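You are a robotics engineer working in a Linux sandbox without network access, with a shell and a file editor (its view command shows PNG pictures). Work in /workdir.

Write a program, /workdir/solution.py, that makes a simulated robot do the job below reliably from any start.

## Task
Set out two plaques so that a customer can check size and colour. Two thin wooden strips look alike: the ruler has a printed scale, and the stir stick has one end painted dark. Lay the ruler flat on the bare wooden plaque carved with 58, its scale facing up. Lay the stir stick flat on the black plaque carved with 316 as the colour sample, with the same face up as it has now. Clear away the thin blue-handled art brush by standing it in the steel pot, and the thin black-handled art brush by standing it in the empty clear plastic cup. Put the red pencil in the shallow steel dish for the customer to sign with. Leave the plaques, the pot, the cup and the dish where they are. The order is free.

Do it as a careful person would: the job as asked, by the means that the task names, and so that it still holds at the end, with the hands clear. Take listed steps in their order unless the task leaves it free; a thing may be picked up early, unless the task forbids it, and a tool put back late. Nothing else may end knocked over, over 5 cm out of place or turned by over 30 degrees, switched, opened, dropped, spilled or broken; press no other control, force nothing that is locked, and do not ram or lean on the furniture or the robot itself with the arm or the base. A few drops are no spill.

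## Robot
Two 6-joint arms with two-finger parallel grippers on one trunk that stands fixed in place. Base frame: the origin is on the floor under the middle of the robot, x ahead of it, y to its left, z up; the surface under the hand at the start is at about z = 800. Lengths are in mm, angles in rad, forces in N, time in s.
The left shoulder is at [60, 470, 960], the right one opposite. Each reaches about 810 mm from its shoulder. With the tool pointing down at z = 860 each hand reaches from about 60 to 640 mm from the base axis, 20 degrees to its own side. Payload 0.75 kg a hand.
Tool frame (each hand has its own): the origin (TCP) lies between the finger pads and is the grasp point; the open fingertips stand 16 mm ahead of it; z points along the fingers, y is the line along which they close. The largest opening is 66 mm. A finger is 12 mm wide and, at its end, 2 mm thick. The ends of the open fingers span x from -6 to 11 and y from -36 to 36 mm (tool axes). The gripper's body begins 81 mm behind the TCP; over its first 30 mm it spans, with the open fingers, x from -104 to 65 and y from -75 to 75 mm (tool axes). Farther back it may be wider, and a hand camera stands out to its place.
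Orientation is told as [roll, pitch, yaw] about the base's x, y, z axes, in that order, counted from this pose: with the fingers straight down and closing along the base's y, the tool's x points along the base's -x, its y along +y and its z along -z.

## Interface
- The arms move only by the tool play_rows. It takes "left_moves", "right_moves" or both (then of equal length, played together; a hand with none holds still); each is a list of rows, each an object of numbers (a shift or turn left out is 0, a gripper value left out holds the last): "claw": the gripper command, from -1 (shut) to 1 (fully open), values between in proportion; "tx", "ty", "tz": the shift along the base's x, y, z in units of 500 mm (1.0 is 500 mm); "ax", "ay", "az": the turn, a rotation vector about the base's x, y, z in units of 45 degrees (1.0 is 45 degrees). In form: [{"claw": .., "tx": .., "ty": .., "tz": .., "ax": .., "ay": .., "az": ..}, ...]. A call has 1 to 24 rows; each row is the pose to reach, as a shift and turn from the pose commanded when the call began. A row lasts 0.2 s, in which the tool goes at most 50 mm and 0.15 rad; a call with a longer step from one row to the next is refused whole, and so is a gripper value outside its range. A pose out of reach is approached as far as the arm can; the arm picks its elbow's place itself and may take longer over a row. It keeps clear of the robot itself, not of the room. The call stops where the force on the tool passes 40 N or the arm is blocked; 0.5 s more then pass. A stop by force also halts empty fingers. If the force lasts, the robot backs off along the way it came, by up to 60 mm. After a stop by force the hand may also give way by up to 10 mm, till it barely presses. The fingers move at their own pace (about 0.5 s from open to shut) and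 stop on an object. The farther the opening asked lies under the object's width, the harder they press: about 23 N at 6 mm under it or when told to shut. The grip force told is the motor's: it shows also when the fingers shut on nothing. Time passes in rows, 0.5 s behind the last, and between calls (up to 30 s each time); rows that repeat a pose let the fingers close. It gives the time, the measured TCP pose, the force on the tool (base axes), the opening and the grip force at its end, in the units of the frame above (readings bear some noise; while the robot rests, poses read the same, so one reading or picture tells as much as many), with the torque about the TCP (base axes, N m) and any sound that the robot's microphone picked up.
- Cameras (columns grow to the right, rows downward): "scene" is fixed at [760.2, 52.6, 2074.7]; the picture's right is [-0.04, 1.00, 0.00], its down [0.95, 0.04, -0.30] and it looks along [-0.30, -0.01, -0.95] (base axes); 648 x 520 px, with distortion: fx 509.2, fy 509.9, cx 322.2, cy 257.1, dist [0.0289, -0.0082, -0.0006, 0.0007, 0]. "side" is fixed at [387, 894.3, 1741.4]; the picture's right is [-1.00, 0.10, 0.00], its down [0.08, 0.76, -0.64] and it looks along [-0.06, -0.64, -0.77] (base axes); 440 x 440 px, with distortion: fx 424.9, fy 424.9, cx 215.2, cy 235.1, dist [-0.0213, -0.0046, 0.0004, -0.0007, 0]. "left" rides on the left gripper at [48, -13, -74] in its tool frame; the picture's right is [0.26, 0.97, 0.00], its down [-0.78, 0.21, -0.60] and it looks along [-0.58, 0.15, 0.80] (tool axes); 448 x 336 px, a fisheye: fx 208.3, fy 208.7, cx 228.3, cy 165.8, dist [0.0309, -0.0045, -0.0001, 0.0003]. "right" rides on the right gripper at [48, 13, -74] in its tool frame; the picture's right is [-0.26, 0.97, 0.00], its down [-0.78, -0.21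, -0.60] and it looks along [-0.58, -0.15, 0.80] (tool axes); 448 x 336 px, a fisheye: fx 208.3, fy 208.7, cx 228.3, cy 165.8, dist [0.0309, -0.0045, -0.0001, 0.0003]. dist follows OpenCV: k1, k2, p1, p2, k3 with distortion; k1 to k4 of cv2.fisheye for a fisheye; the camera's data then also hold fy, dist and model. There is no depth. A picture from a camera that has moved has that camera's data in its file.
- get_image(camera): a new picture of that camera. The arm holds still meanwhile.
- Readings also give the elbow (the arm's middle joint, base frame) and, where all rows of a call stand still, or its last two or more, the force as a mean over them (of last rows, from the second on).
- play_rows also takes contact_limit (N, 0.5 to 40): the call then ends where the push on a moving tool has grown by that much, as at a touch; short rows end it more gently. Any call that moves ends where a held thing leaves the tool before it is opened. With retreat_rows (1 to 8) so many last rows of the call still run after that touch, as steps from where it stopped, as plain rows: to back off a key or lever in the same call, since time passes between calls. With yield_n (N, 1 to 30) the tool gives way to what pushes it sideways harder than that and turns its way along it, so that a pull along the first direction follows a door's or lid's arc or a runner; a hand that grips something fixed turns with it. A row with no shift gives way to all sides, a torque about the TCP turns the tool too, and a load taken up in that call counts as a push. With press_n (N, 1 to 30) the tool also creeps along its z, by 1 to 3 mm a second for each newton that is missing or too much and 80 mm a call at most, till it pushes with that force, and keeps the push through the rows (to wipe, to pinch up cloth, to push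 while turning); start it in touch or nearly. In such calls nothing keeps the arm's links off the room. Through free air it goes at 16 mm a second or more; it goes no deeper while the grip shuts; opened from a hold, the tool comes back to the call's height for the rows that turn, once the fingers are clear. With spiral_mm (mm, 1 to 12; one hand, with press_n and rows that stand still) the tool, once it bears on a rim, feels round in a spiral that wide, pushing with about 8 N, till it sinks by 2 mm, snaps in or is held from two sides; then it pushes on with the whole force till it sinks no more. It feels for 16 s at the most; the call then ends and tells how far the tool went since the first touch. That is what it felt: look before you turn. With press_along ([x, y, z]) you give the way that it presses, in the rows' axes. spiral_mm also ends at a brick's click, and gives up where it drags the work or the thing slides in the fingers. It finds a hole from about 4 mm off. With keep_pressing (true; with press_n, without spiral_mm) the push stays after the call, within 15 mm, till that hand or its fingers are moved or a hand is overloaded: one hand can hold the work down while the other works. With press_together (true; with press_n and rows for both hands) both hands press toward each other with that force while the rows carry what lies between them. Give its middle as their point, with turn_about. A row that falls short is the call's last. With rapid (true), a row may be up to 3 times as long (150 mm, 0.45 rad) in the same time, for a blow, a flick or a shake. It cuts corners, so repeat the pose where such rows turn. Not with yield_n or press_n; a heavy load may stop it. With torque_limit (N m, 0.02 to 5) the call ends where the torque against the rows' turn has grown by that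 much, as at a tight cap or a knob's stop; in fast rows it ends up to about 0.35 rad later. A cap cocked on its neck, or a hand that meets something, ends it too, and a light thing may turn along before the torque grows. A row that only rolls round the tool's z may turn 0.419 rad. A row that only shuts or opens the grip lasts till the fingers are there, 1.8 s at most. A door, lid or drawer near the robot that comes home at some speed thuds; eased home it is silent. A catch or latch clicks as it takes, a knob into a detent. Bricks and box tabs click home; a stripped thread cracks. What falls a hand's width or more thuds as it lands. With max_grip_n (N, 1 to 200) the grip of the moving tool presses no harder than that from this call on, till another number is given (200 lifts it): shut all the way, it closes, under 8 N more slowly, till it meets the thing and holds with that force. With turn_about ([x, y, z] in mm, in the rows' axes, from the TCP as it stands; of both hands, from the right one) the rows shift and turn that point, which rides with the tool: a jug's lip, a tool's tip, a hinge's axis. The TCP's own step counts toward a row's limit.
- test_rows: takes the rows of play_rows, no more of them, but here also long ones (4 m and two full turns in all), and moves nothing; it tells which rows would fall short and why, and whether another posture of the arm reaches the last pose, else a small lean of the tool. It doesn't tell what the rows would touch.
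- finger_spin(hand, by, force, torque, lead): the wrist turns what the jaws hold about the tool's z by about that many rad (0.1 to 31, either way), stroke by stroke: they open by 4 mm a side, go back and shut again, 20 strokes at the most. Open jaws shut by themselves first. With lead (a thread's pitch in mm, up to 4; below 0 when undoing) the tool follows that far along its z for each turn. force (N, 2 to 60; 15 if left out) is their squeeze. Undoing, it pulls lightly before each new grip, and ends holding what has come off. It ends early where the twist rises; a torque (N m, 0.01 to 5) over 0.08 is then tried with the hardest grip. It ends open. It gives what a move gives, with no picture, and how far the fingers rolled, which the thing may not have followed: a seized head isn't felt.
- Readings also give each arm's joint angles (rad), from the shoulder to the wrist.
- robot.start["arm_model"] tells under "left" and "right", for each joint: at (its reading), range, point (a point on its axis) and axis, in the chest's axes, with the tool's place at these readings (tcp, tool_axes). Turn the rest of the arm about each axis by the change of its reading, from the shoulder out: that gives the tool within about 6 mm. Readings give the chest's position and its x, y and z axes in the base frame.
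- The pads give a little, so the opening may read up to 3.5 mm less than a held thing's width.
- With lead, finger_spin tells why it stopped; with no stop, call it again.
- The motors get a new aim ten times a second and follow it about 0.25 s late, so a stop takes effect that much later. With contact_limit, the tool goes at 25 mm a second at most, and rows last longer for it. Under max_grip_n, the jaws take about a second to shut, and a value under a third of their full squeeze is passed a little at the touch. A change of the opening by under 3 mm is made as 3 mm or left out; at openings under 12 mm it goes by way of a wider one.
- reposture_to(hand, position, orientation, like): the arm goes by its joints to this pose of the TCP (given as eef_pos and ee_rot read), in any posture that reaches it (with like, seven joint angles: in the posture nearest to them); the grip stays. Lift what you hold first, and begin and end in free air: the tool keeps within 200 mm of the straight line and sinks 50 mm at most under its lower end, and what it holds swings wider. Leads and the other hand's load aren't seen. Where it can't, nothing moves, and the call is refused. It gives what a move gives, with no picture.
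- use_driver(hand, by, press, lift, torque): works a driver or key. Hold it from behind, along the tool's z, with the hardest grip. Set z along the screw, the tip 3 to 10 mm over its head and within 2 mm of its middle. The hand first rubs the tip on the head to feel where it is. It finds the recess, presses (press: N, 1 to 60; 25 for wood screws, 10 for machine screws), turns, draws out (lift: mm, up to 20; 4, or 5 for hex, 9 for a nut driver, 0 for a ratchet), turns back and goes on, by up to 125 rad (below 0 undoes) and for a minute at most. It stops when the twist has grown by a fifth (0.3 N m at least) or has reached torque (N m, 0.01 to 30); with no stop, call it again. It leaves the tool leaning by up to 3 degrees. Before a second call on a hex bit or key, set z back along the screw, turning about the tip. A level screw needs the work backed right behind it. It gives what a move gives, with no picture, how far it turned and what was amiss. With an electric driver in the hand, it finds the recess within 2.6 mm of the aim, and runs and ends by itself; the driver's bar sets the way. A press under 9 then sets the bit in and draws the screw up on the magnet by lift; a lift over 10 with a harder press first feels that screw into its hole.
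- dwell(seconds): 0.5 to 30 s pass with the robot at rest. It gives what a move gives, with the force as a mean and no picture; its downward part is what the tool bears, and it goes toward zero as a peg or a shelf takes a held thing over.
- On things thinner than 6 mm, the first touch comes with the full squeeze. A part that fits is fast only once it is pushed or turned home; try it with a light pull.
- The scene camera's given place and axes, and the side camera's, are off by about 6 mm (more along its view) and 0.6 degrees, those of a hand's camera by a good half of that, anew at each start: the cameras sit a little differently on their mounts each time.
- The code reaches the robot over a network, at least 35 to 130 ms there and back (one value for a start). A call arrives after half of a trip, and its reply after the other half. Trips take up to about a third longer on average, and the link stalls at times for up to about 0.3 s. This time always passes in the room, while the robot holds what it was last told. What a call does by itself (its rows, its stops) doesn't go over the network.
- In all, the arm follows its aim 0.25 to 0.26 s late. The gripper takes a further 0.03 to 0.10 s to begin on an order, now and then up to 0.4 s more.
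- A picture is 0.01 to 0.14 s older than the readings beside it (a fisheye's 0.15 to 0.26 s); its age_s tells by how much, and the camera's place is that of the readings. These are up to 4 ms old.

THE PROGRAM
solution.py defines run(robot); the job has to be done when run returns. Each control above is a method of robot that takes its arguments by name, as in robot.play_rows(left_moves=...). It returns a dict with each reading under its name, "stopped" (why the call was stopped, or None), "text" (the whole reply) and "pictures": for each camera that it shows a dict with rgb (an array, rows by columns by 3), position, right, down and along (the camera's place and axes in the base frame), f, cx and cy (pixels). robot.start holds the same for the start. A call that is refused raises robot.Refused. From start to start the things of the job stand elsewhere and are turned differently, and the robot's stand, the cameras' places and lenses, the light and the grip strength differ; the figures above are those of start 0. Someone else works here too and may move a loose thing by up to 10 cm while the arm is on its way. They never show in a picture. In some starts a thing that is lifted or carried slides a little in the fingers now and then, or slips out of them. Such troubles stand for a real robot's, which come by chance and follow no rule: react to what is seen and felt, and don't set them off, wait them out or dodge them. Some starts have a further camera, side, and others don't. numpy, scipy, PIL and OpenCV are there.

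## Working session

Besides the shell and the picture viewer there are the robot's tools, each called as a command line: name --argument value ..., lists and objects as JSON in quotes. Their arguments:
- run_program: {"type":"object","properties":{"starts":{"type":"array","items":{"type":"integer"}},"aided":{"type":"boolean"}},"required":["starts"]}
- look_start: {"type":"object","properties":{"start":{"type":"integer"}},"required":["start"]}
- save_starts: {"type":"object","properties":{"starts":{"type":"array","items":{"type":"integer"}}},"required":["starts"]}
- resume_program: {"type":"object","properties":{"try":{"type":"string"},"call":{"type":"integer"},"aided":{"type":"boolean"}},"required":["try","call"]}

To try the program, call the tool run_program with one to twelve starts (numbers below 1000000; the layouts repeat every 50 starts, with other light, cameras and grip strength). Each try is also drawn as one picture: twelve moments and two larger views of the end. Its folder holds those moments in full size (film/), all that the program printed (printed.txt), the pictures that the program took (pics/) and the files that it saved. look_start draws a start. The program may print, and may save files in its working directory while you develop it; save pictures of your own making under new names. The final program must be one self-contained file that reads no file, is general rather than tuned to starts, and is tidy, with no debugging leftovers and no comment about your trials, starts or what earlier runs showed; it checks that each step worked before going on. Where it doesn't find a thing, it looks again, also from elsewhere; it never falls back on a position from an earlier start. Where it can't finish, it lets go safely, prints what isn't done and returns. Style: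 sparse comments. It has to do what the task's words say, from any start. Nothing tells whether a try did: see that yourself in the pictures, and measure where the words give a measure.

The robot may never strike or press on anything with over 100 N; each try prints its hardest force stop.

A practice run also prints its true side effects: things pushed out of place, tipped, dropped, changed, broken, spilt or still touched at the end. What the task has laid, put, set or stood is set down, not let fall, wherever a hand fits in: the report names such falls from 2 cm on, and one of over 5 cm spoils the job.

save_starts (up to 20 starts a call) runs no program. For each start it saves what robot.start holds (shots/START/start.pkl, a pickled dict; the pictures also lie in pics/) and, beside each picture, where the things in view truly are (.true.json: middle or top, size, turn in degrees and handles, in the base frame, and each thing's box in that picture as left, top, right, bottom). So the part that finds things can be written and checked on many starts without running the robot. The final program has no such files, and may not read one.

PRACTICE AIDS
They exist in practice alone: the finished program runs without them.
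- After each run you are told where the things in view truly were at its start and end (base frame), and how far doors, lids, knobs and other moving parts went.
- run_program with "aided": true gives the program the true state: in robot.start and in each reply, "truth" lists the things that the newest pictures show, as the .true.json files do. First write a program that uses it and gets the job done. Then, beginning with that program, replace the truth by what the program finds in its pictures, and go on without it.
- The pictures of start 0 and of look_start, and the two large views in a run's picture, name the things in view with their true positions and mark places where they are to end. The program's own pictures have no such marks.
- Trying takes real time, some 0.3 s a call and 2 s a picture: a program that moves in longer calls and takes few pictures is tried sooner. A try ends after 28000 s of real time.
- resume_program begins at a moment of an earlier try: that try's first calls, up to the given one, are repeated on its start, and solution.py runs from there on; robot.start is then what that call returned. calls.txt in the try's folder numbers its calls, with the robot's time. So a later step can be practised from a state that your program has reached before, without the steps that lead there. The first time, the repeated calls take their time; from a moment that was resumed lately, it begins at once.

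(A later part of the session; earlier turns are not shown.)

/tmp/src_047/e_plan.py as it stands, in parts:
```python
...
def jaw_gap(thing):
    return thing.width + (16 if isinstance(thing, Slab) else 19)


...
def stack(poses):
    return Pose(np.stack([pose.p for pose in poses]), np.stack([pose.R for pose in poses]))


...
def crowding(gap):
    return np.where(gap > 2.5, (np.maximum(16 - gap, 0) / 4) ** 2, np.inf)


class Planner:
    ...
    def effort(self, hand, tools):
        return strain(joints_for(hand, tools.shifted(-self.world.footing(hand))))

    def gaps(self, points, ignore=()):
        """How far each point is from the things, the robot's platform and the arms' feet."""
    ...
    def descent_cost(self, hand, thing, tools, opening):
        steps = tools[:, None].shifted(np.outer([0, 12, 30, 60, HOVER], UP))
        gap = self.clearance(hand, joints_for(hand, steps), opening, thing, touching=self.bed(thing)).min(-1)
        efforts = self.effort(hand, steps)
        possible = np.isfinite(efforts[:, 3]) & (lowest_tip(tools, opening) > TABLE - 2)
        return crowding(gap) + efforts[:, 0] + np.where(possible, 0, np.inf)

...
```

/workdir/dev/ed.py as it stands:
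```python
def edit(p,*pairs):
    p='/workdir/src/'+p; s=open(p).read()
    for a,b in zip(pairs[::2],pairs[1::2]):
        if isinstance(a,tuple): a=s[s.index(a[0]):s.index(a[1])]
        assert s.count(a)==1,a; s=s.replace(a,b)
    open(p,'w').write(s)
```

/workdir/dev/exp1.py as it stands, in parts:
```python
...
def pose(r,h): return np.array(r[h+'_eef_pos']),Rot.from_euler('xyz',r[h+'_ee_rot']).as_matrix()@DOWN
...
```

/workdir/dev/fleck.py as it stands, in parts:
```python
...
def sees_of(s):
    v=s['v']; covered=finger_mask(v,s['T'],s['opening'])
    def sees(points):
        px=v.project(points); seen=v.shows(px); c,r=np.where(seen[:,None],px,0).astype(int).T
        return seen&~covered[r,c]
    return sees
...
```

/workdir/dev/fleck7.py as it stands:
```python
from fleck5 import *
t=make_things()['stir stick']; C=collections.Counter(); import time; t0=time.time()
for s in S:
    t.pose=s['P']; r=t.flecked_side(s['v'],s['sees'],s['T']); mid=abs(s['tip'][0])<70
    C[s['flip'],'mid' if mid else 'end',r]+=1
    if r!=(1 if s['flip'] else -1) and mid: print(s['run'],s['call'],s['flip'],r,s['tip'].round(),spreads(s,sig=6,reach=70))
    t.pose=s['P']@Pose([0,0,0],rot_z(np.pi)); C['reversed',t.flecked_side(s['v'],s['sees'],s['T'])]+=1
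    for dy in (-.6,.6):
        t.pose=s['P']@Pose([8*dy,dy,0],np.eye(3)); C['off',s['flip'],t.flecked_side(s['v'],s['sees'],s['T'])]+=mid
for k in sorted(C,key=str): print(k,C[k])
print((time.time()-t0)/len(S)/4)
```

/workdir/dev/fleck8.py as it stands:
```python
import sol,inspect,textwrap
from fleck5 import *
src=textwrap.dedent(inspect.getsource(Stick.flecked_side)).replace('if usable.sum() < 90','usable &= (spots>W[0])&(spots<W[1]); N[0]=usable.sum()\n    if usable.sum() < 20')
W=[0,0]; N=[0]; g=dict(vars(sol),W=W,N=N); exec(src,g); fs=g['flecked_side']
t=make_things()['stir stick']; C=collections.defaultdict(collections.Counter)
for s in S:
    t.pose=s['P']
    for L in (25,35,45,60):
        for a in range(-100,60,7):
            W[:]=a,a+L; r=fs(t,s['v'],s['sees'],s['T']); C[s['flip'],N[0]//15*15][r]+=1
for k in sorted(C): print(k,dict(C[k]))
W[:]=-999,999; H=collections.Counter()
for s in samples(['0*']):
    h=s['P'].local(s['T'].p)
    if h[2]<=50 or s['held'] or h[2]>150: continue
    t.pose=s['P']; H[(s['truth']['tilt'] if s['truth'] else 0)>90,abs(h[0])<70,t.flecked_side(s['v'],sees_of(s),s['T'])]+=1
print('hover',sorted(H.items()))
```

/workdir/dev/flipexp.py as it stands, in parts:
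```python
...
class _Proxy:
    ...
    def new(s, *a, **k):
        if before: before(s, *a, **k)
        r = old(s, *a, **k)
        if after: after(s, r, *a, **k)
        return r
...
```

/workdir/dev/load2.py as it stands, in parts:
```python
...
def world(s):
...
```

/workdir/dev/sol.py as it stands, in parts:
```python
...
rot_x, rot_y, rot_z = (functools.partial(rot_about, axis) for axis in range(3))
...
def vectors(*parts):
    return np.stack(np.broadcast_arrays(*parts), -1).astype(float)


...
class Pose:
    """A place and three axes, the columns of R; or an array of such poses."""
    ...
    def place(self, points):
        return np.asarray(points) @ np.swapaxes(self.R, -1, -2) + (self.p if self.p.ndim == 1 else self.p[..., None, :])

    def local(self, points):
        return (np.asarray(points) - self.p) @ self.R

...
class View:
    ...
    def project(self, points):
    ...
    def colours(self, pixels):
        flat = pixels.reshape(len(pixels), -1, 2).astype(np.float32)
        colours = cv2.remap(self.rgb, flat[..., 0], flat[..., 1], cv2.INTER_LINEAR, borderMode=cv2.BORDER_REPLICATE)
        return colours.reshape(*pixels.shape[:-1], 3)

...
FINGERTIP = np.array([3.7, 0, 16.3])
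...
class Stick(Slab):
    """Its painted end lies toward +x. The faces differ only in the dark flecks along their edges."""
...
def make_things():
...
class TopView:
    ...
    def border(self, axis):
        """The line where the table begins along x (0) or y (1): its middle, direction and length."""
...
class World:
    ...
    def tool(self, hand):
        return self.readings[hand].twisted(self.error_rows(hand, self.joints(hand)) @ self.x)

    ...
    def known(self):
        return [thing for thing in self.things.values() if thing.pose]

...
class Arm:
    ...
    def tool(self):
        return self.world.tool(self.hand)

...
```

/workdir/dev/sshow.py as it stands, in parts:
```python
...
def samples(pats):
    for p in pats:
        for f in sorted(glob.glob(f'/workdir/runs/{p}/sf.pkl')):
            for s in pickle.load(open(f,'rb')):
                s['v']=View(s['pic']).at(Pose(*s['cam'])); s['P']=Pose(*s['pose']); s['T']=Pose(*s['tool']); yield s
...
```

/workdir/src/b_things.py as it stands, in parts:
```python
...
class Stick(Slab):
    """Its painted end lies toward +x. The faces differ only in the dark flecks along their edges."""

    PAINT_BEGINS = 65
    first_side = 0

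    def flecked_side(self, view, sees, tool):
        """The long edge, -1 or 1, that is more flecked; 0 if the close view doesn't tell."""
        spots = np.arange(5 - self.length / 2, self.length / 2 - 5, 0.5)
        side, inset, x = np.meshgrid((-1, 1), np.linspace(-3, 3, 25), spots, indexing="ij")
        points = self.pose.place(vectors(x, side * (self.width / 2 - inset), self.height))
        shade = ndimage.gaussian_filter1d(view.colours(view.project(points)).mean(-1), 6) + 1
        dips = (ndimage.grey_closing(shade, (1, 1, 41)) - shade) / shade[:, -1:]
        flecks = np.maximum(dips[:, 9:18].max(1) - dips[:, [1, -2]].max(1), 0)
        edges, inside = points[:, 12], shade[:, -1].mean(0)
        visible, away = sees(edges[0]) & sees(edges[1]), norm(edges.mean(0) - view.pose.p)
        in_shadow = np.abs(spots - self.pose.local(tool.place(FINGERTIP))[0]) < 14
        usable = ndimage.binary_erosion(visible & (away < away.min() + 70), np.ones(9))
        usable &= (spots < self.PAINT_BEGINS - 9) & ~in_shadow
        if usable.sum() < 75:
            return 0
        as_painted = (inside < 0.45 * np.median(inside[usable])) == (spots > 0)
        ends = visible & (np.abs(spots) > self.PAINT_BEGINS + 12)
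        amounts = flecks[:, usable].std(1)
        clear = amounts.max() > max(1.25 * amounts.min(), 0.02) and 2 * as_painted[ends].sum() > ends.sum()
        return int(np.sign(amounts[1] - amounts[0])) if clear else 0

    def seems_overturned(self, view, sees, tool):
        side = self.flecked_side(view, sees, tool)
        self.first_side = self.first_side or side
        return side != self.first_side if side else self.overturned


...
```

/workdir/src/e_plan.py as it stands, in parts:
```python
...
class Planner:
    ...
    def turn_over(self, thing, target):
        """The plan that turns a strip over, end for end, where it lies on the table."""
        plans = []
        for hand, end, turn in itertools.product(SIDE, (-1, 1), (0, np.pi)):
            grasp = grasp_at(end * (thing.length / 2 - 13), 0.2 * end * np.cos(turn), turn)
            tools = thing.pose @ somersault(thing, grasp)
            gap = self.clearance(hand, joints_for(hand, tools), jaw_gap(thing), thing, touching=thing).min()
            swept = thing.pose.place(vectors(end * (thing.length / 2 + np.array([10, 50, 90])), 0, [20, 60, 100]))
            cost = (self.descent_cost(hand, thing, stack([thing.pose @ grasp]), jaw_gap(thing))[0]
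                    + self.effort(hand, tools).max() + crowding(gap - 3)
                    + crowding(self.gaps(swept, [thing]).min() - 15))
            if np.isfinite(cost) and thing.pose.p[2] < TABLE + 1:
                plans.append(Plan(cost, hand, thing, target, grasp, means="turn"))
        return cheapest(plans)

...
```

```bash
cd /workdir; grep -n "EXPERIMENT\|PICK stir\|DELIVER stir" runs/053_start4025/log.txt | cut -c1-200; awk '/EXPERIMENT turn it/{f=1} f{print} /EXPERIMENT over/{c=1} c&&n++>6{exit}' runs/053_start4025/log.txt | cut -c1-230 | tail -42; ls runs/053_start4025 runs/053_start4025/film; ls runs/053_start4025/pics | head -80 | tr '\n' ' '
```

```text
44:[28] PICK stir stick>black plaque left cost 8 spot -15 pitch 7 lean -0.00 flip 1 goal [20.  10.  28.8] carry
53:[36] SETBACK EXPERIMENT turn it
59:[41] PICK stir stick>table left cost 14 spot 15 pitch 0 lean 0.00 flip 1 goal [0. 0. 2.] carry
75:[55] DELIVER stir stick>table left cost 3 spot 15 pitch -0 lean 0.01 flip 1 goal [0. 0. 2.] carry
87:[65] PICK stir stick>black plaque left cost 1 spot -137 pitch 11 lean -0.00 flip 1 goal None turn
106:[82] EXPERIMENT over
[53]  jaws 0 -> 25.9 33.1 [478.5 121.2 816.9] 
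[54]  move l  [479. 121. 852.] err [1.3 0.3 2.1] [0.1 0.  0.2] F [0.1, -0.2, -8.8] o 25.9 t 89.3
[55] look left blackpl:11/11 bluebru:31/31 e:6/6 nearedg:13/13 stirsti:47/49 e:1/3  dl [ 0.2 -0.2  0.1][ 0. -0.  0.] grip [0.5 0.  0.2][-0.4  0.2 -0.2] est-true [ 5.6 -7.2  0.1] tilt -0/0 yaw -89/-89.0
[55] DELIVER stir stick>table left cost 3 spot 15 pitch -0 lean 0.01 flip 1 goal [0. 0. 2.] carry
[57]  move l  [404. 350. 854.] err [-0.2 -3.3 -0.3] [ 0.4  0.1 -0.2] F [15.7, -6.8, -4.1] o 25.9 t 97.5
[58] look left barepla:1/1 blackpl:27/30 dish:2/12 nearedg:10/10 stirsti:34/48 e:2/4  dl [ 0.1 -1.4 -0.2][-0.  -0.1 -0.3] grip [1.2 0.  0.1][-0.3  0.1 -0.2] est-true [ 5.3 -5.8 -0.5] tilt 0/1 yaw 120/120.0
[59]  move l  [405. 349. 833.] err [-1.2  1.9 -0.8] [-0.2 -0.3 -0.2] F [4.0, -1.8, 6.7] o 25.9 t 99.1
[60]  move l  [405. 349. 819.] err [-0.1  1.6 -0.9] [-0.   0.3  0.3] F [-3.1, 1.8, 5.3] o 25.9 t 100.1
[61]  move l  [405. 349. 819.] err [-0.6 -0.2 -1.1] [0.2 0.  0.1] F [-0.1, 1.8, 4.2] o 25.9 t 101.0
[61] SEAT stir stick 800.0 [0. 0. 0.]
[62]  jaws 38 -> 37.8 0.1 [404.1 348.7 817.9] 
[63]  move l  [404. 349. 868.] err [ 0.4 -2.7  2.6] [0.  0.1 0.1] F [-2.7, 1.7, -9.8] o 37.8 t 105.0
[64]  move l  [ 105.  225. 1100.] err [2.4 5.1 0.2] [-0.4 -0.1  0.1] F [1.8, -0.4, -10.5] o 65.9 t 108.1
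[65] look scene barepla:36/47 blackbr:35/35 e:9/9 blackpl:56/56 bluebru:41/41 e:9/9 cup:33/41 dish:44/47 nearedg:74/74 pencil:23/23 e:6/6 pot:19/22 sideedg:28/28 stirsti:61/61 e:8/8 
[65] SURVEY ruler* [  5. -20.] stir st [ 6. -6.] bare pl [  5. -12.] black p [  6. -10.] blue br [ 6. -7.] black b [ 5. -6.] pencil [ 4. -6.] pot [ 4. -6.] cup [ 5. -7.] dish [ 6. -7.] shares 1.00 0.91
[65] PICK stir stick>black plaque left cost 1 spot -137 pitch 11 lean -0.00 flip 1 goal None turn
[66]  move l  [482. 215. 916.] err [-0.8 -1.5  1.3] [ 0.3  0.1 -0.3] F [-20.2, 11.9, -1.5] o 42.8 t 112.0
[67] look left barepla:3/3 blackpl:52/52 bluebru:31/31 e:3/3 dish:25/27 fingers:25/40 nearedg:15/15 stirsti:39/39 e:4/4  dl [-0.9 -0.9  0.7][ 0.1 -0.2  0. ]
[68]  move l  [482. 214. 851.] err [-0.7 -0.7  1.8] [ 0.1 -0.2  0.3] F [5.2, -3.9, 5.1] o 42.8 t 114.2
[69]  move l  [482. 214. 827.] err [-0.5 -1.1 -0.3] [ 0.  -0.3 -0. ] F [3.4, -3.2, 4.9] o 42.8 t 115.4
[70] look left blackpl:29/29 bluebru:14/14 fingers:40/40 stirsti:28/28 e:4/4  dl [ 0.4 -0.2  0.6][0. 0. 0.]
[71]  move l  [481. 214. 818.] err [0.8 0.7 0.6] [-0.1 -0.3 -0.1] F [7.0, -5.7, 8.6] o 42.8 t 116.8
[72]  press [477.2, 223.2, 816.7] [8.2, -6.0, 10.3] 42.8 118.2
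[72]  touched [0.8 0.7 2.1]
[73]  press [476.9, 223.3, 816.8] [-1.0, 0.9, 6.4] 25.9 119.5
[73]  jaws 0 -> 25.9 33.0 [481.9 215.2 818.4] 
[74]  move l  [482. 215. 853.] err [ 0.7  1.9 -0.6] [ 0.2  0.4 -0.2] F [-4.3, 2.9, -8.7] o 25.9 t 121.7
[75] look left blackpl:25/25 bluebru:22/22 stirsti:22/22 e:4/4  dl [-0.   0.2 -0.9][0.2 0.  0.1] grip [ 0.1  0.  -0.4][-0.1  0.3 -0.1] est-true [ 6. -7.  1.] tilt 1/0 yaw 120/120.0
[77]  move l  [ 434.  299. 1120.] err [-2.  -0.9 -2.8] [-0.1  0.1 -0. ] F [-2.3, -0.6, -10.4] o 26.6 t 127.2
[80]  move l  [343. 454. 819.] err [ 1.  -1.5 -2.2] [-0.5  0.3 -0.1] F [-15.0, 0.7, 16.6] o 25.9 t 139.2
[80] SEAT stir stick 800.0 [0. 0. 0.]
[81] TEXT heard: thud, thud
[81]  jaws 38 -> 37.8 0.2 [344.3 453.1 817.3] 
[82]  move l  [345. 453. 867.] err [-2.6  0.4 -3.4] [ 0.2  0.4 -0.1] F [-2.0, -1.7, -10.1] o 37.8 t 143.2
[82] EXPERIMENT over
[83]  move l  [ 105.  225. 1100.] err [4.6 2.  0.2] [ 0.  -0.2  0.4] F [1.4, 0.1, -9.7] o 65.9 t 146.2
[84] look scene barepla:34/47 blackbr:35/35 e:9/9 blackpl:56/56 bluebru:41/41 e:9/9 cup:35/41 dish:44/47 nearedg:70/70 pencil:23/23 e:6/6 pot:19/22 sideedg:28/28 stirsti:1/22 e:0/4 
[84] FOUND {'stir stick': [0.19, 214.0, 744.37, 1.52]}
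[84] look scene barepla:34/47 blackbr:35/35 e:9/9 blackpl:56/56 bluebru:41/41 e:9/9 cup:35/41 dish:44/47 nearedg:74/74 pencil:23/23 e:6/6 pot:19/22 sideedg:28/28 
[85]  move l  [ 280.  400. 1090.] err [-4.  -0.9  2.5] [-0.2 -0.5 -0.4] F [11.6, -4.5, 7.0] o 65.9 t 150.6
[86] look left blackpl:2/2 bluebru:22/25 e:0/3 dish:31/43 fingers:38/40  dl [ 1.2 -0.4  1. ][ 0.  -0.2 -0.2]
[86] FOUND {'stir stick': [0.31, 709.99, 424.06, 1.2]}
runs/053_start4025:
calls.pkl
calls.txt
film
film.png
log.txt
pics
printed.txt
solution.py

runs/053_start4025/film:
00_0s.png
01_21s.png
02_40s.png
03_69s.png
04_95s.png
05_114s.png
06_146s.png
07_190s.png
08_224s.png
09_288s.png
10_320s.png
11_350s.png
000_left.json 000_left.png 000_right.json 000_right.png 000_scene.json 000_scene.png 000_side.json 000_side.png 004_scene.json 004_scene.png 008_right.json 008_right.png 010_right.json 010_right.png 015_right.json 015_right.png 022_right.json 022_right.png 025_right.json 025_right.png 026_scene.json 026_scene.png 035_scene.json 035_scene.png 039_left.json 039_left.png 041_left.json 041_left.png 045_left.json 045_left.png 051_scene.json 051_scene.png 055_left.json 055_left.png 062_left.json 062_left.png 068_left.json 068_left.png 072_left.json 072_left.png 081_scene.json 081_scene.png 083_left.json 083_left.png 087_left.json 087_left.png 093_left.json 093_left.png 104_scene.json 104_scene.png 106_left.json 106_left.png 110_right.json 110_right.png 114_left.json 114_left.png 117_right.json 117_right.png 121_left.json 121_left.png 128_left.json 128_left.png 133_left.json 133_left.png 137_left.json 137_left.png 139_left.json 139_left.png 140_scene.json 140_scene.png 143_left.json 143_left.png 144_scene.json 144_scene.png 153_scene.json 153_scene.png 155_left.json 155_left.png 158_left.json 158_left.png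 
```

```bash
cd /workdir; python - <<'E'
from PIL import Image
import glob
r='runs/053_start4025/'
ims=[Image.open(r+'pics/081_scene.png'),Image.open(r+'pics/104_scene.png'),Image.open(r+'film/05_114s.png'),Image.open(r+'film/06_146s.png')]
print([i.size for i in ims])
W=Image.new('RGB',(1300,1040))
for k,i in enumerate(ims):
    i=i.convert('RGB'); i.thumbnail((650,520)); W.paste(i,((k%2)*650,(k//2)*520))
W.save('view/t4025.png')
E
sed -n 95,108p runs/053_start4025/calls.txt | cut -c1-200; cat src/f_arm.py
```

```text
[(648, 520), (648, 520), (640, 400), (640, 400)]
95 174.4 s get_image
96 179.6 s play_rows
97 183.3 s play_rows
98 183.3 s get_image
99 185.4 s play_rows
100 186.6 s play_rows
101 187.6 s play_rows
102 188.8 s play_rows
103 189.8 s play_rows
104 189.8 s get_image
105 191.9 s play_rows
106 193.3 s play_rows
107 195.1 s play_rows
108 197.3 s play_rows
# ---------------------------------------------------------------- moving an arm

LIGHT_PUSH, BARE_TOUCH = 4, 1
ROW_UNITS = np.repeat([500, np.pi / 4], 3)


def read_pose(reply, hand):
    return Pose(reply[f"{hand}_eef_pos"], Rotation.from_euler("xyz", reply[f"{hand}_ee_rot"]).as_matrix() @ DOWN)


class Arm:
    """Takes the tool to true poses, making up for the joints' offsets, sag and friction."""

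    def __init__(self, robot, world, hand):
        self.robot, self.world, self.hand = robot, world, hand
        self.way = np.zeros(6)
        self.read(robot.start)

    def read(self, reply):
        self.squeezing = reply[f"{self.hand}_grip_force"] > 5
        self.world.openings[self.hand] = reply[f"{self.hand}_opening"]
        self.world.moved(self.hand, read_pose(reply, self.hand))

    @property
    def tool(self):
        return self.world.tool(self.hand)

    @property
    def opening(self):
        return self.world.openings[self.hand]

    def command_for(self, joints):
        """Each joint trails its command the way it last went, and the shoulder gives under the arm's weight."""
        load = norm((skeleton(self.hand, joints)[1] - shoulder(self.hand))[:2]) / 400
        friction = np.array([0.16, 0.35 + 0.65 * load, 0.36, 0.13, 0.16, 0.16])
        return joints + np.radians(self.way * friction - [0, 1.4 * load, 0, 0, 0, 0])

    def play(self, commands, opening=None, push=0, **options):
        """Plays joint angles as rows; the first stands for the pose commanded so far."""
        if push:
            options.update(press_n=push, press_along=[0, 0, -1])
        tools = tool_at(self.hand, np.array(commands))
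        for first in range(0, len(commands) - 1, 24):
            twists = [tools[first].twist_to(tool) / ROW_UNITS for tool in tools[first + 1:first + 25]]
            rows = [dict(zip(("tx", "ty", "tz", "ax", "ay", "az"), twist.tolist())) for twist in twists]
            if opening is not None:
                rows[0]["claw"] = float(np.clip(opening / 33 - 1, -1, 1))
            try:
                reply = self.robot.play_rows(**{f"{self.hand}_moves": rows}, **options)
            except self.robot.Refused as refusal:
                raise Setback(f"the {self.hand} arm refused a move: {refusal}") from refusal
            self.read(reply)
            stopped = reply["stopped"] or ("a pose was out of reach" if "out of reach" in reply["text"] else "")
            thing = self.world.held[self.hand]
            if thing and (self.opening < 0.45 * thing.width or "left the tool" in stopped):
                self.world.held[self.hand] = None
                raise Setback(f"the {thing.name} slipped out of the fingers")
            if stopped:
                raise Setback(f"the {self.hand} arm did not finish a move ({stopped})")

    def follow(self, poses, step=20, opening=None, push=0):
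        joints = self.world.joints(self.hand)
        stops = [self.command_for(joints)]
        for pose in poses:
            aim = np.clip(self.world.reading_for(self.hand, pose), *JOINT_ENDS)
            self.way = np.where(np.abs(aim - joints) > 0.003, np.sign(aim - joints), self.way)
            stops.append(self.command_for(aim))
            joints = aim
        self.play([stops[0], *sweep(self.hand, stops, step, step / 330), stops[-1]], opening, push)

    def stay(self, rows, opening=None, push=0, **options):
        self.play([self.world.joints(self.hand)] * (rows + 1), opening, push, **options)

    def slide(self, pose, step=20):
        self.follow(between(self.tool, pose, 30), step)

    def is_at(self, pose, tolerance):
        twist = self.tool.twist_to(pose)
        return (norm(twist[:2]) < tolerance and abs(twist[2]) < 1.5 * tolerance and norm(twist[3:]) < tolerance / 110)

    def settle(self, pose, tolerance, tries=5):
        for _ in range(tries):
            if not self.is_at(pose, tolerance):
                self.slide(pose)

    def touch(self, pose):
        """Goes down to the pose and feels on until the fingertips bear lightly."""
        self.follow([pose.shifted(1.5 * UP)], step=6)
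        for _ in range(4):
            before = self.tool.p[2]
            self.stay(4, push=LIGHT_PUSH)
            if before - self.tool.p[2] < 1:
                break

    def set_opening(self, opening, push=0):
        self.stay(3, opening, push)

    def grip(self):
        """Shuts the jaws; the fingertips may catch on the table on the way, which halts them."""
        for _ in range(3):
            with contextlib.suppress(Setback):
                return self.set_opening(0, BARE_TOUCH)
        raise Setback(f"the {self.hand} fingers do not shut")

    @contextlib.contextmanager
    def loose_grip(self):
        """Holds so lightly that the load pivots between the fingertips under its own weight."""
        try:
            self.stay(3, 0, max_grip_n=1.5)
            yield
        finally:
            self.stay(5, 0, max_grip_n=200)
```

View /workdir/view/t4025.png

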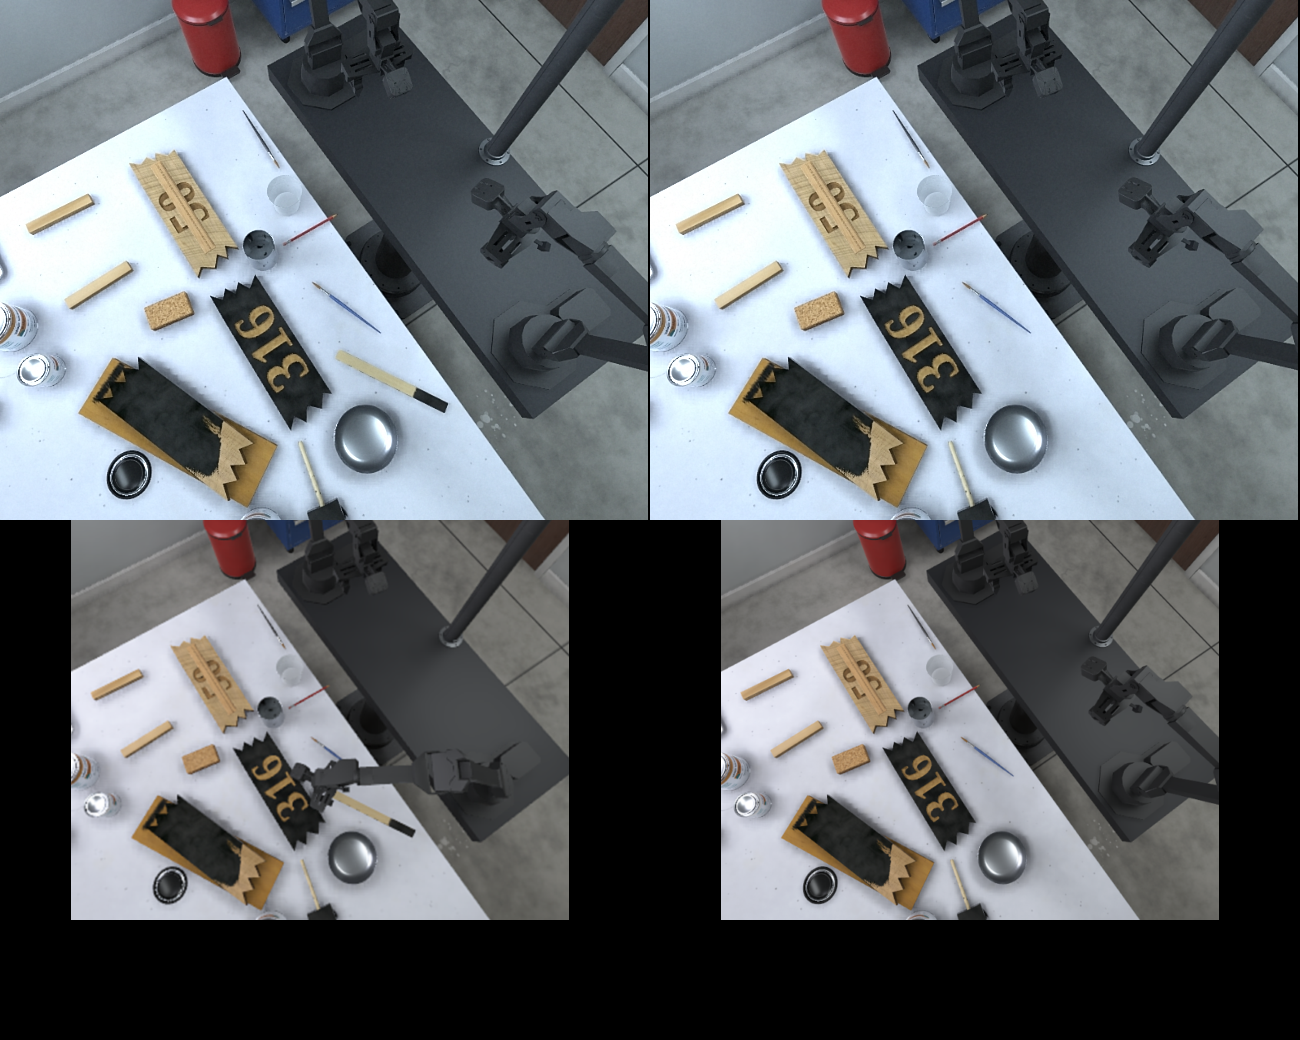

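```bash
cd /workdir/dev; export OMP_NUM_THREADS=1; python - <<'E'
from ed import edit
edit('b_things.py',
'''    first_side = 0

    def flecked_side(self, view, sees, tool):
        """The long edge, -1 or 1, that is more flecked; 0 if the close view doesn't tell."""''',
'''    first_face = 0

    def face(self, view, sees, tool):
        """1 if the edge toward +y is flecked like the other, -1 if it is clean, 0 if the view doesn't tell."""''',
'''        clear = amounts.max() > max(1.25 * amounts.min(), 0.02) and 2 * as_painted[ends].sum() > ends.sum()
        return int(np.sign(amounts[1] - amounts[0])) if clear else 0
''',
'''        if amounts.max() < 0.02 or 2 * as_painted[ends].sum() <= ends.sum():
            return 0
        return 1 if amounts[1] > max(0.85 * amounts[0], 0.03) else -1 if amounts[1] < 0.6 * amounts[0] else 0
''',
'''        side = self.flecked_side(view, sees, tool)
        self.first_side = self.first_side or side
        return side != self.first_side if side else self.overturned
''',
'''        face = self.face(view, sees, tool)
        self.first_face = self.first_face or face
        return face != self.first_face if face else self.overturned
''')
edit('e_plan.py',
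'''        """The plan that turns a strip over, end for end, where it lies on the table."""
        plans = []
''',
'''        """The plan that turns a strip over, end for end, where it lies, best with more table beyond its free end."""
        plans, borders = [], [border for border in self.world.known() if isinstance(border, Border)]
''',
'''            cost = (self.descent_cost(hand, thing, stack([thing.pose @ grasp]), jaw_gap(thing))[0]
                    + self.effort(hand, tools).max() + crowding(gap - 3)
                    + crowding(self.gaps(swept, [thing]).min() - 15))
''',
'''            beyond = thing.pose.place([-end * thing.length, 0, 0])
            cost = (self.descent_cost(hand, thing, stack([thing.pose @ grasp]), jaw_gap(thing))[0]
                    + self.effort(hand, tools).max() + crowding(gap - 3)
                    + crowding(self.gaps(swept, [thing]).min() - 15)
                    + 25 * any(border.pose.local(beyond)[1] < 0 for border in borders))
''')
E
sed -i 's/flecked_side/face/g' fleck7.py fleck8.py trace.py flipexp.py
sed -i "s/if usable.sum() < 90'/if usable.sum() < 75'/" fleck8.py
python build.py; python sfaces.py 053_start4000 053_start4012 053_start4013 053_start4016 053_start4018 053_start4020 053_start4025 053_start4043 2>&1 | tail -3; time python fleck7.py; time python fleck8.py
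```

```text
Not done: the stir stick is not in its place at the black plaque.
Trying again: EXPERIMENT turn it.
Trying again: the stir stick lies upside down.
053_start4013 86 True 0 [-29.   0.  11.] [0.04866708 0.048748  ]
('off', False, -1) 189
('off', False, 0) 0
('off', False, 1) 1
('off', True, 0) 2
('off', True, 1) 54
('reversed', -1) 10
('reversed', 0) 141
('reversed', 1) 6
(False, 'end', -1) 13
(False, 'end', 0) 15
(False, 'mid', -1) 95
(True, 'end', 0) 5
(True, 'end', 1) 1
(True, 'mid', 0) 1
(True, 'mid', 1) 27
0.004587735340094111
(False, np.int64(0)) {0: 4054}
(False, np.int64(15)) {-1: 340, 0: 712}
(False, np.int64(30)) {-1: 955, 0: 474, 1: 1}
(False, np.int64(45)) {-1: 1521, 0: 396}
(False, np.int64(60)) {-1: 1450, 0: 239}
(False, np.int64(75)) {-1: 829, 0: 93}
(False, np.int64(90)) {-1: 86, 0: 5}
(False, np.int64(105)) {-1: 148, 0: 13}
(True, np.int64(0)) {0: 1083}
(True, np.int64(15)) {-1: 37, 0: 204, 1: 65}
(True, np.int64(30)) {-1: 45, 0: 158, 1: 182}
(True, np.int64(45)) {0: 120, 1: 360, -1: 58}
(True, np.int64(60)) {1: 367, -1: 24, 0: 74}
(True, np.int64(75)) {1: 239, 0: 13, -1: 4}
(True, np.int64(90)) {1: 34, 0: 3}
(True, np.int64(105)) {1: 52, 0: 6}
hover [((False, np.False_, -1), 14), ((False, np.False_, 0), 12), ((False, np.True_, -1), 81), ((False, np.True_, 0), 5), ((True, np.False_, 0), 3), ((True, np.False_, 1), 3), ((True, np.True_, 1), 26)]
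real	0m4.636s
user	0m3.877s
sys	0m0.430s

real	1m4.118s
user	1m3.425s
sys	0m0.416s
```

```bash
cd /workdir/dev; export OMP_NUM_THREADS=1; cat > fleck9.py <<'E'
import sol,inspect,textwrap
from fleck5 import *
src=textwrap.dedent(inspect.getsource(Stick.face)).replace('    if amounts.max() < 0.02 or','    D.update(am=amounts.round(3),ends=ends.sum(),ok=as_painted[ends].sum(),n=usable.sum())\n    if amounts.max() < 0.02 or')
D={}; g=dict(vars(sol),D=D); exec(src,g); fs=g['face']
t=make_things()['stir stick']
for s in S:
    t.pose=s['P']; D.clear(); r=fs(t,s['v'],s['sees'],s['T'])
    if s['flip']: print(s['run'],s['call'],r,s['tip'].round(),D)
    for dy in (-.6,.6):
        t.pose=s['P']@Pose([8*dy,dy,0],np.eye(3)); D.clear(); r=fs(t,s['v'],s['sees'],s['T'])
        if r==1 and not s['flip']: print('FALSE',s['run'],s['call'],dy,s['tip'].round(),D)
E
python fleck9.py
```

```text
FALSE 044_start320 70 -0.6 [-45.   1.  13.] {'am': array([0.05 , 0.049], dtype=float32), 'ends': np.int64(136), 'ok': np.int64(136), 'n': np.int64(265)}
051_start3000 8 1 [-17.  -2.   9.] {'am': array([0.038, 0.06 ], dtype=float32), 'ends': np.int64(136), 'ok': np.int64(136), 'n': np.int64(217)}
051_start3000 11 1 [-16.  -0.  11.] {'am': array([0.038, 0.056], dtype=float32), 'ends': np.int64(136), 'ok': np.int64(136), 'n': np.int64(221)}
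052_start4001 53 1 [-15.  -0.  10.] {'am': array([0.033, 0.067], dtype=float32), 'ends': np.int64(136), 'ok': np.int64(136), 'n': np.int64(225)}
052_start4002 51 1 [-15.   1.  11.] {'am': array([0.031, 0.046], dtype=float32), 'ends': np.int64(136), 'ok': np.int64(136), 'n': np.int64(236)}
052_start4003 79 1 [ 1.  2. 11.] {'am': array([0.031, 0.061], dtype=float32), 'ends': np.int64(136), 'ok': np.int64(136), 'n': np.int64(225)}
052_start4004 52 1 [14. -1. 10.] {'am': array([0.024, 0.05 ], dtype=float32), 'ends': np.int64(135), 'ok': np.int64(135), 'n': np.int64(152)}
052_start4005 50 1 [14. -0.  9.] {'am': array([0.028, 0.053], dtype=float32), 'ends': np.int64(135), 'ok': np.int64(135), 'n': np.int64(147)}
052_start4006 54 1 [31.  1. 11.] {'am': array([0.014, 0.066], dtype=float32), 'ends': np.int64(135), 'ok': np.int64(135), 'n': np.int64(112)}
052_start4007 54 1 [16.  1. 11.] {'am': array([0.032, 0.052], dtype=float32), 'ends': np.int64(135), 'ok': np.int64(135), 'n': np.int64(127)}
052_start4007 70 1 [16.  1. 11.] {'am': array([0.03, 0.05], dtype=float32), 'ends': np.int64(135), 'ok': np.int64(135), 'n': np.int64(127)}
052_start4008 60 1 [-16.   0.  11.] {'am': array([0.039, 0.081], dtype=float32), 'ends': np.int64(136), 'ok': np.int64(136), 'n': np.int64(262)}
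052_start4008 73 1 [-14.  -0.  13.] {'am': array([0.044, 0.081], dtype=float32), 'ends': np.int64(136), 'ok': np.int64(136), 'n': np.int64(267)}
052_start4008 86 1 [-31.   1.  11.] {'am': array([0.029, 0.074], dtype=float32), 'ends': np.int64(136), 'ok': np.int64(136), 'n': np.int64(230)}
052_start4010 56 1 [-15.  -0.  11.] {'am': array([0.027, 0.043], dtype=float32), 'ends': np.int64(136), 'ok': np.int64(136), 'n': np.int64(240)}
052_start4010 71 1 [-15.   0.  11.] {'am': array([0.031, 0.05 ], dtype=float32), 'ends': np.int64(136), 'ok': np.int64(136), 'n': np.int64(239)}
052_start4011 77 1 [-29.   1.  12.] {'am': array([0.04 , 0.071], dtype=float32), 'ends': np.int64(136), 'ok': np.int64(136), 'n': np.int64(277)}
052_start4011 89 1 [-29.   1.  12.] {'am': array([0.035, 0.07 ], dtype=float32), 'ends': np.int64(136), 'ok': np.int64(136), 'n': np.int64(278)}
052_start4011 104 1 [45.  0.  9.] {'am': array([0.028, 0.083], dtype=float32), 'ends': np.int64(182), 'ok': np.int64(182), 'n': np.int64(125)}
053_start4000 90 1 [29. -1. 10.] {'am': array([0.021, 0.071], dtype=float32), 'ends': np.int64(153), 'ok': np.int64(153), 'n': np.int64(174)}
053_start4000 102 1 [-59.  -0.  11.] {'am': array([0.046, 0.059], dtype=float32), 'ends': np.int64(212), 'ok': np.int64(212), 'n': np.int64(231)}
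053_start4000 124 0 [138.  -0.  13.] {}
053_start4012 94 1 [-17.  -1.  13.] {'am': array([0.033, 0.056], dtype=float32), 'ends': np.int64(136), 'ok': np.int64(136), 'n': np.int64(235)}
053_start4012 97 1 [-16.   1.  12.] {'am': array([0.034, 0.063], dtype=float32), 'ends': np.int64(136), 'ok': np.int64(136), 'n': np.int64(233)}
053_start4012 107 0 [136.  -1.  14.] {}
053_start4013 86 0 [-29.   0.  11.] {'am': array([0.049, 0.049], dtype=float32), 'ends': np.int64(144), 'ok': np.int64(9), 'n': np.int64(215)}
053_start4016 82 1 [-0.  0. 12.] {'am': array([0.037, 0.047], dtype=float32), 'ends': np.int64(135), 'ok': np.int64(135), 'n': np.int64(164)}
053_start4016 91 0 [137.   2.  12.] {}
053_start4018 89 1 [-15.   2.  10.] {'am': array([0.044, 0.076], dtype=float32), 'ends': np.int64(136), 'ok': np.int64(136), 'n': np.int64(230)}
053_start4018 98 0 [135.   0.  12.] {}
053_start4020 95 1 [15.  1. 11.] {'am': array([0.025, 0.049], dtype=float32), 'ends': np.int64(135), 'ok': np.int64(135), 'n': np.int64(142)}
053_start4020 106 1 [-1. -0. 12.] {'am': array([0.023, 0.042], dtype=float32), 'ends': np.int64(135), 'ok': np.int64(135), 'n': np.int64(174)}
053_start4020 126 0 [138.   0.  14.] {}
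053_start4043 62 1 [ 1.  1. 11.] {'am': array([0.047, 0.07 ], dtype=float32), 'ends': np.int64(136), 'ok': np.int64(136), 'n': np.int64(234)}
053_start4043 71 1 [-138.    0.   13.] {'am': array([0.046, 0.05 ], dtype=float32), 'ends': np.int64(271), 'ok': np.int64(271), 'n': np.int64(145)}
```

```bash
cd /workdir/dev; export OMP_NUM_THREADS=1; python - <<'E'
from ed import edit
edit('b_things.py',
'''    def face(self, view, sees, tool):
''','''    def face(self, pose, view, sees, tool):
''',
'''        points = self.pose.place(vectors(x, side * (self.width / 2 - inset), self.height))
''','''        points = pose.place(vectors(x, side * (self.width / 2 - inset), self.height))
''',
'''np.abs(spots - self.pose.local(tool.place(FINGERTIP))[0])''','''np.abs(spots - pose.local(tool.place(FINGERTIP))[0])''',
'''        face = self.face(view, sees, tool)
''','''        end_for_end = self.pose @ Pose([0, 0, 0], rot_z(np.pi))
        face = self.face(self.pose, view, sees, tool) or self.face(end_for_end, view, sees, tool)
''')
E
python build.py; cat > fleck9.py <<'E'
import sol,inspect,textwrap
from fleck5 import *
src=textwrap.dedent(inspect.getsource(Stick.face)).replace('    if amounts.max() < 0.02 or','    D.append((amounts.round(3),int(ends.sum()),int(as_painted[ends].sum()),int(usable.sum())))\n    if amounts.max() < 0.02 or')
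D=[]; g=dict(vars(sol),D=D); exec(src,g); f1=g['face']
t=make_things()['stir stick']; C=collections.Counter()
def fs(P,s,sees): 
    D.clear(); return f1(t,P,s['v'],sees,s['T']) or f1(t,P@Pose([0,0,0],rot_z(np.pi)),s['v'],sees,s['T'])
for s in S:
    r=fs(s['P'],s,s['sees']); C[s['flip'],'mid' if abs(s['tip'][0])<70 else 'end',r]+=1
    if r!=(1 if s['flip'] else -1): print(s['run'],s['call'],s['flip'],r,s['tip'].round(),D)
    for dy in (-.6,-.3,.3,.6):
        r=fs(s['P']@Pose([8*dy,dy,0],np.eye(3)),s,s['sees']); C['off',s['flip'],abs(dy),r]+=1
        if r==(-1 if s['flip'] else 1): print('  FALSE',s['run'],s['call'],dy,s['tip'].round(),D)
for k in sorted(C,key=str): print(k,C[k])
E
python fleck9.py
```

```text
043_start243 20 False 0 [-456. -200.   10.] [(array([0.008, 0.001], dtype=float32), 238, 136, 154)]
044_start293 10 False 0 [-512. -239.   11.] [(array([0.019, 0.001], dtype=float32), 214, 136, 155)]
  FALSE 044_start320 70 -0.6 [-45.   1.  13.] [(array([0.05 , 0.049], dtype=float32), 136, 136, 265)]
046_start2013 10 False 1 [511.  -0.   9.] [(array([0.02 , 0.048], dtype=float32), 271, 136, 136)]
  FALSE 046_start2013 10 -0.6 [511.  -0.   9.] [(array([0.043, 0.046], dtype=float32), 264, 136, 136)]
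  FALSE 046_start2013 10 -0.3 [511.  -0.   9.] [(array([0.03, 0.05], dtype=float32), 268, 136, 136)]
  FALSE 046_start2013 10 0.3 [511.  -0.   9.] [(array([0.014, 0.048], dtype=float32), 271, 136, 136)]
  FALSE 046_start2013 10 0.6 [511.  -0.   9.] [(array([0.014, 0.053], dtype=float32), 271, 136, 136)]
053_start4000 124 True 0 [138.  -0.  13.] [(array([0.172, 0.109], dtype=float32), 271, 136, 144)]
053_start4013 86 True 0 [-29.   0.  11.] [(array([0.049, 0.049], dtype=float32), 144, 9, 215), (array([0.036, 0.026], dtype=float32), 145, 136, 179)]
053_start4016 136 False 0 [  89. -116.   12.] []
053_start4025 70 False 0 [-139.    1.   12.] [(array([0.017, 0.01 ], dtype=float32), 126, 126, 81)]
053_start4043 10 False 0 [-513. -238.   10.] [(array([0.005, 0.002], dtype=float32), 151, 134, 152)]
('off', False, 0.3, -1) 233
('off', False, 0.3, 0) 11
('off', False, 0.3, 1) 2
('off', False, 0.6, -1) 231
('off', False, 0.6, 0) 12
('off', False, 0.6, 1) 3
('off', True, 0.3, 0) 5
('off', True, 0.3, 1) 63
('off', True, 0.6, 0) 4
('off', True, 0.6, 1) 64
(False, 'end', -1) 22
(False, 'end', 0) 5
(False, 'end', 1) 1
(False, 'mid', -1) 95
(True, 'end', 0) 1
(True, 'end', 1) 5
(True, 'mid', 0) 1
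(True, 'mid', 1) 27
```

```bash
cd /workdir/dev; export OMP_NUM_THREADS=1; cat > v9.py <<'E'
from fleck5 import *
from PIL import Image
rows=[]
for s in S:
    if (s['run'],s['call']) in (('053_start4013',86),('044_start320',70),('053_start4043',62)) or s['run']=='053_start4013':
        x,y=np.meshgrid(np.arange(-155,155,0.25),np.arange(20,-20,-0.25))
        pts=s['P'].place(vectors(x,y,4))
        im=s['v'].colours(s['v'].project(pts))
        rows.append(np.clip(im,0,255).astype(np.uint8)); print(s['run'],s['call'],s['flip'],s['tip'].round(),s['truth'] and {k:s['truth'][k] for k in s['truth'] if k in('turn','tilt','yaw')},np.degrees(s['P'].yaw), s['P'].local(s['v'].pose.p).round())
Image.fromarray(np.concatenate(rows)).save('../view/v9.png')
E
python v9.py
```

```text
044_start320 70 False [-45.   1.  13.] None -90.26701621325788 [-30.  15. 111.]
053_start4013 36 False [-31.  -0.  10.] {'yaw': -90.0, 'tilt': 0} -90.50622442342197 [ -1.  11. 102.]
053_start4013 47 False [ 1. -2. 11.] {'yaw': -90.0, 'tilt': 0} -90.3675996184646 [44. 10. 98.]
053_start4013 67 False [-139.    1.   11.] {'yaw': 121.0, 'tilt': 0} 120.11539659562585 [-115.   12.  105.]
053_start4013 86 True [-29.   0.  11.] {'yaw': -59.0, 'tilt': 180} -59.77446470924751 [-71. -11.  98.]
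053_start4043 62 True [ 1.  1. 11.] {'yaw': -112.0, 'tilt': 180} -111.5379375845942 [ 47.  11. 104.]
```

View /workdir/view/v9.png

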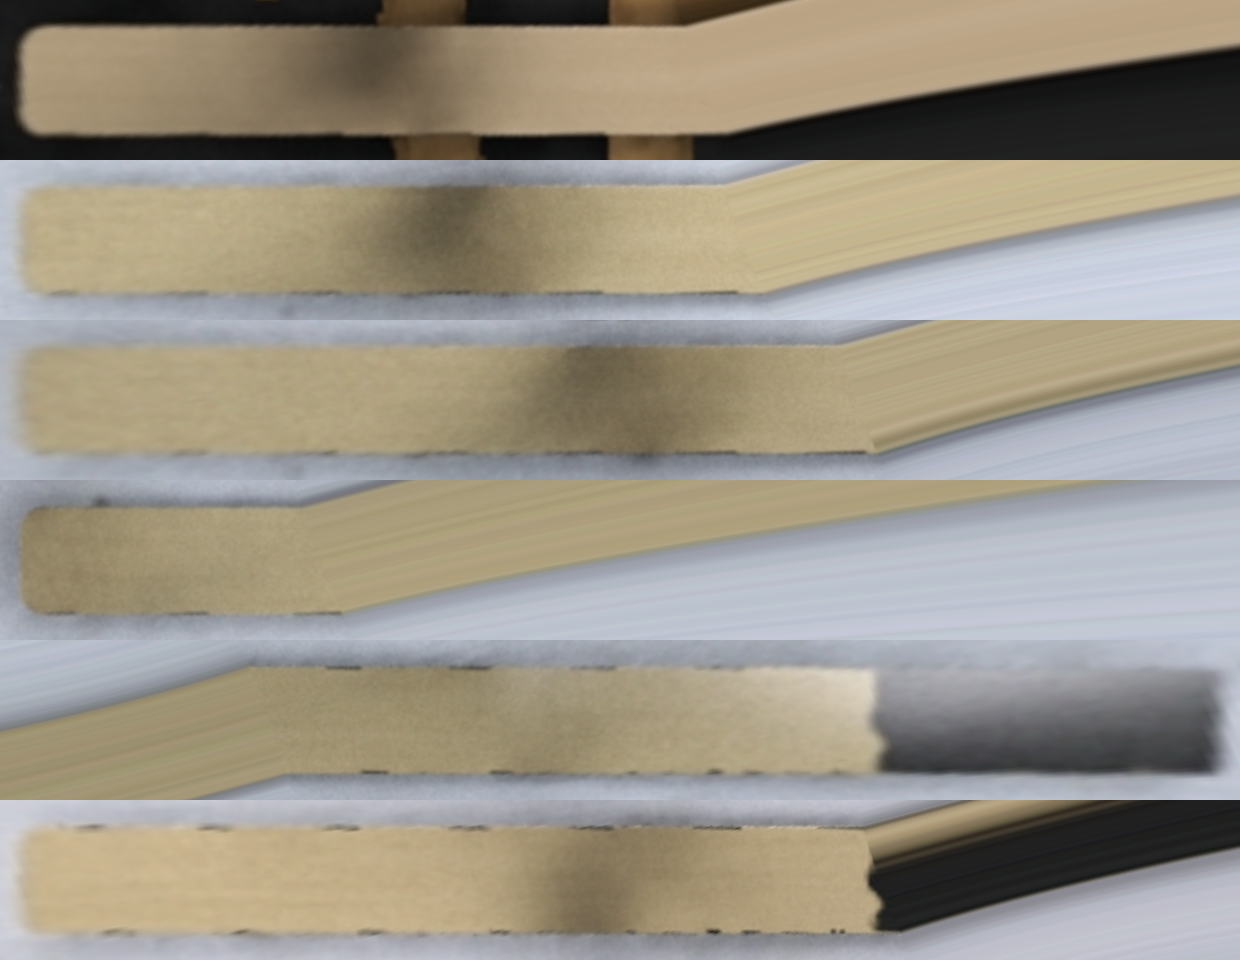

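```bash
cd /workdir/dev; export OMP_NUM_THREADS=1; cat > fleck10.py <<'E'
from fleck5 import *
R=[]
for s in samples(['0*']):
    h=s['P'].local(s['T'].p)
    if s['held'] or h[2]>150 or abs(h[0])>170 or abs(h[1])>30: continue
    sees=sees_of(s); x=np.arange(-145,145,0.5); pts=s['P'].place(vectors(x,np.array([[-10.5],[10.5]]),4))
    vis=sees(pts[0])&sees(pts[1]); c=s['v'].colours(s['v'].project(pts)).mean(0); tone=c[:,0]-c[:,2]
    mid=vis&(np.abs(x)<56)
    if mid.sum()<30: mid=vis&(x<56)
    if mid.sum()<30: continue
    w=np.median(tone[mid]); b=np.median(c[mid].mean(-1))
    for name,m in (('wood',vis&(x<-77)),('paint',vis&(x>77))):
        if m.sum()>20: R.append((name,np.median(tone[m])/w,np.median(c[m].mean(-1))/b,w,s['run'],s['call']))
for name in ('wood','paint'):
    A=sorted([r for r in R if r[0]==name],key=lambda r:r[1]); print(name,len(A),np.percentile([r[1] for r in A],[0,1,5,50,95,99,100]).round(2),'tone',np.percentile([r[3] for r in A],[0,5,50,100]).round())
    for r in (A[:8] if name=='wood' else A[-16:]): print('  ',np.round(r[1:4],2),r[4:])
E
python fleck10.py
```

```text
wood 187 [0.78 0.81 0.87 0.99 1.14 1.17 1.18] tone [38. 41. 50. 77.]
   [ 0.78  0.99 45.3 ] ('053_start4016', 91)
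   [ 0.78  0.95 44.82] ('052_start4004', 30)
   [ 0.81  0.95 44.41] ('052_start4004', 27)
   [ 0.82  0.97 44.84] ('053_start4020', 72)
   [ 0.82  0.97 41.58] ('053_start4016', 88)
   [ 0.83  0.97 59.15] ('052_start4006', 32)
   [ 0.85  0.96 57.45] ('052_start4006', 28)
   [ 0.86  1.02 56.47] ('053_start4000', 70)
paint 129 [-0.35 -0.27 -0.16 -0.03  0.03  0.05  0.05] tone [38. 41. 49. 75.]
   [1.000e-02 2.500e-01 5.156e+01] ('044_start272', 33)
   [1.000e-02 1.700e-01 5.932e+01] ('044_start272', 29)
   [1.000e-02 1.900e-01 5.745e+01] ('052_start4006', 28)
   [1.000e-02 2.200e-01 5.142e+01] ('043_start143', 33)
   [2.000e-02 1.700e-01 6.022e+01] ('043_start143', 30)
   [2.000e-02 2.300e-01 5.651e+01] ('043_start193', 31)
   [3.0e-02 1.9e-01 6.1e+01] ('046_start2018', 49)
   [3.000e-02 2.300e-01 5.678e+01] ('046_start2018', 33)
   [3.000e-02 1.700e-01 6.419e+01] ('043_start193', 28)
   [3.000e-02 2.300e-01 5.047e+01] ('043_start316', 36)
   [3.000e-02 2.000e-01 6.293e+01] ('043_start316', 29)
   [3.000e-02 1.800e-01 6.094e+01] ('046_start2018', 30)
   [5.000e-02 2.400e-01 5.549e+01] ('043_start266', 33)
   [5.000e-02 2.200e-01 5.964e+01] ('052_start4001', 10)
   [5.000e-02 1.800e-01 6.582e+01] ('043_start266', 30)
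   [5.000e-02 1.800e-01 7.484e+01] ('052_start4001', 7)
```

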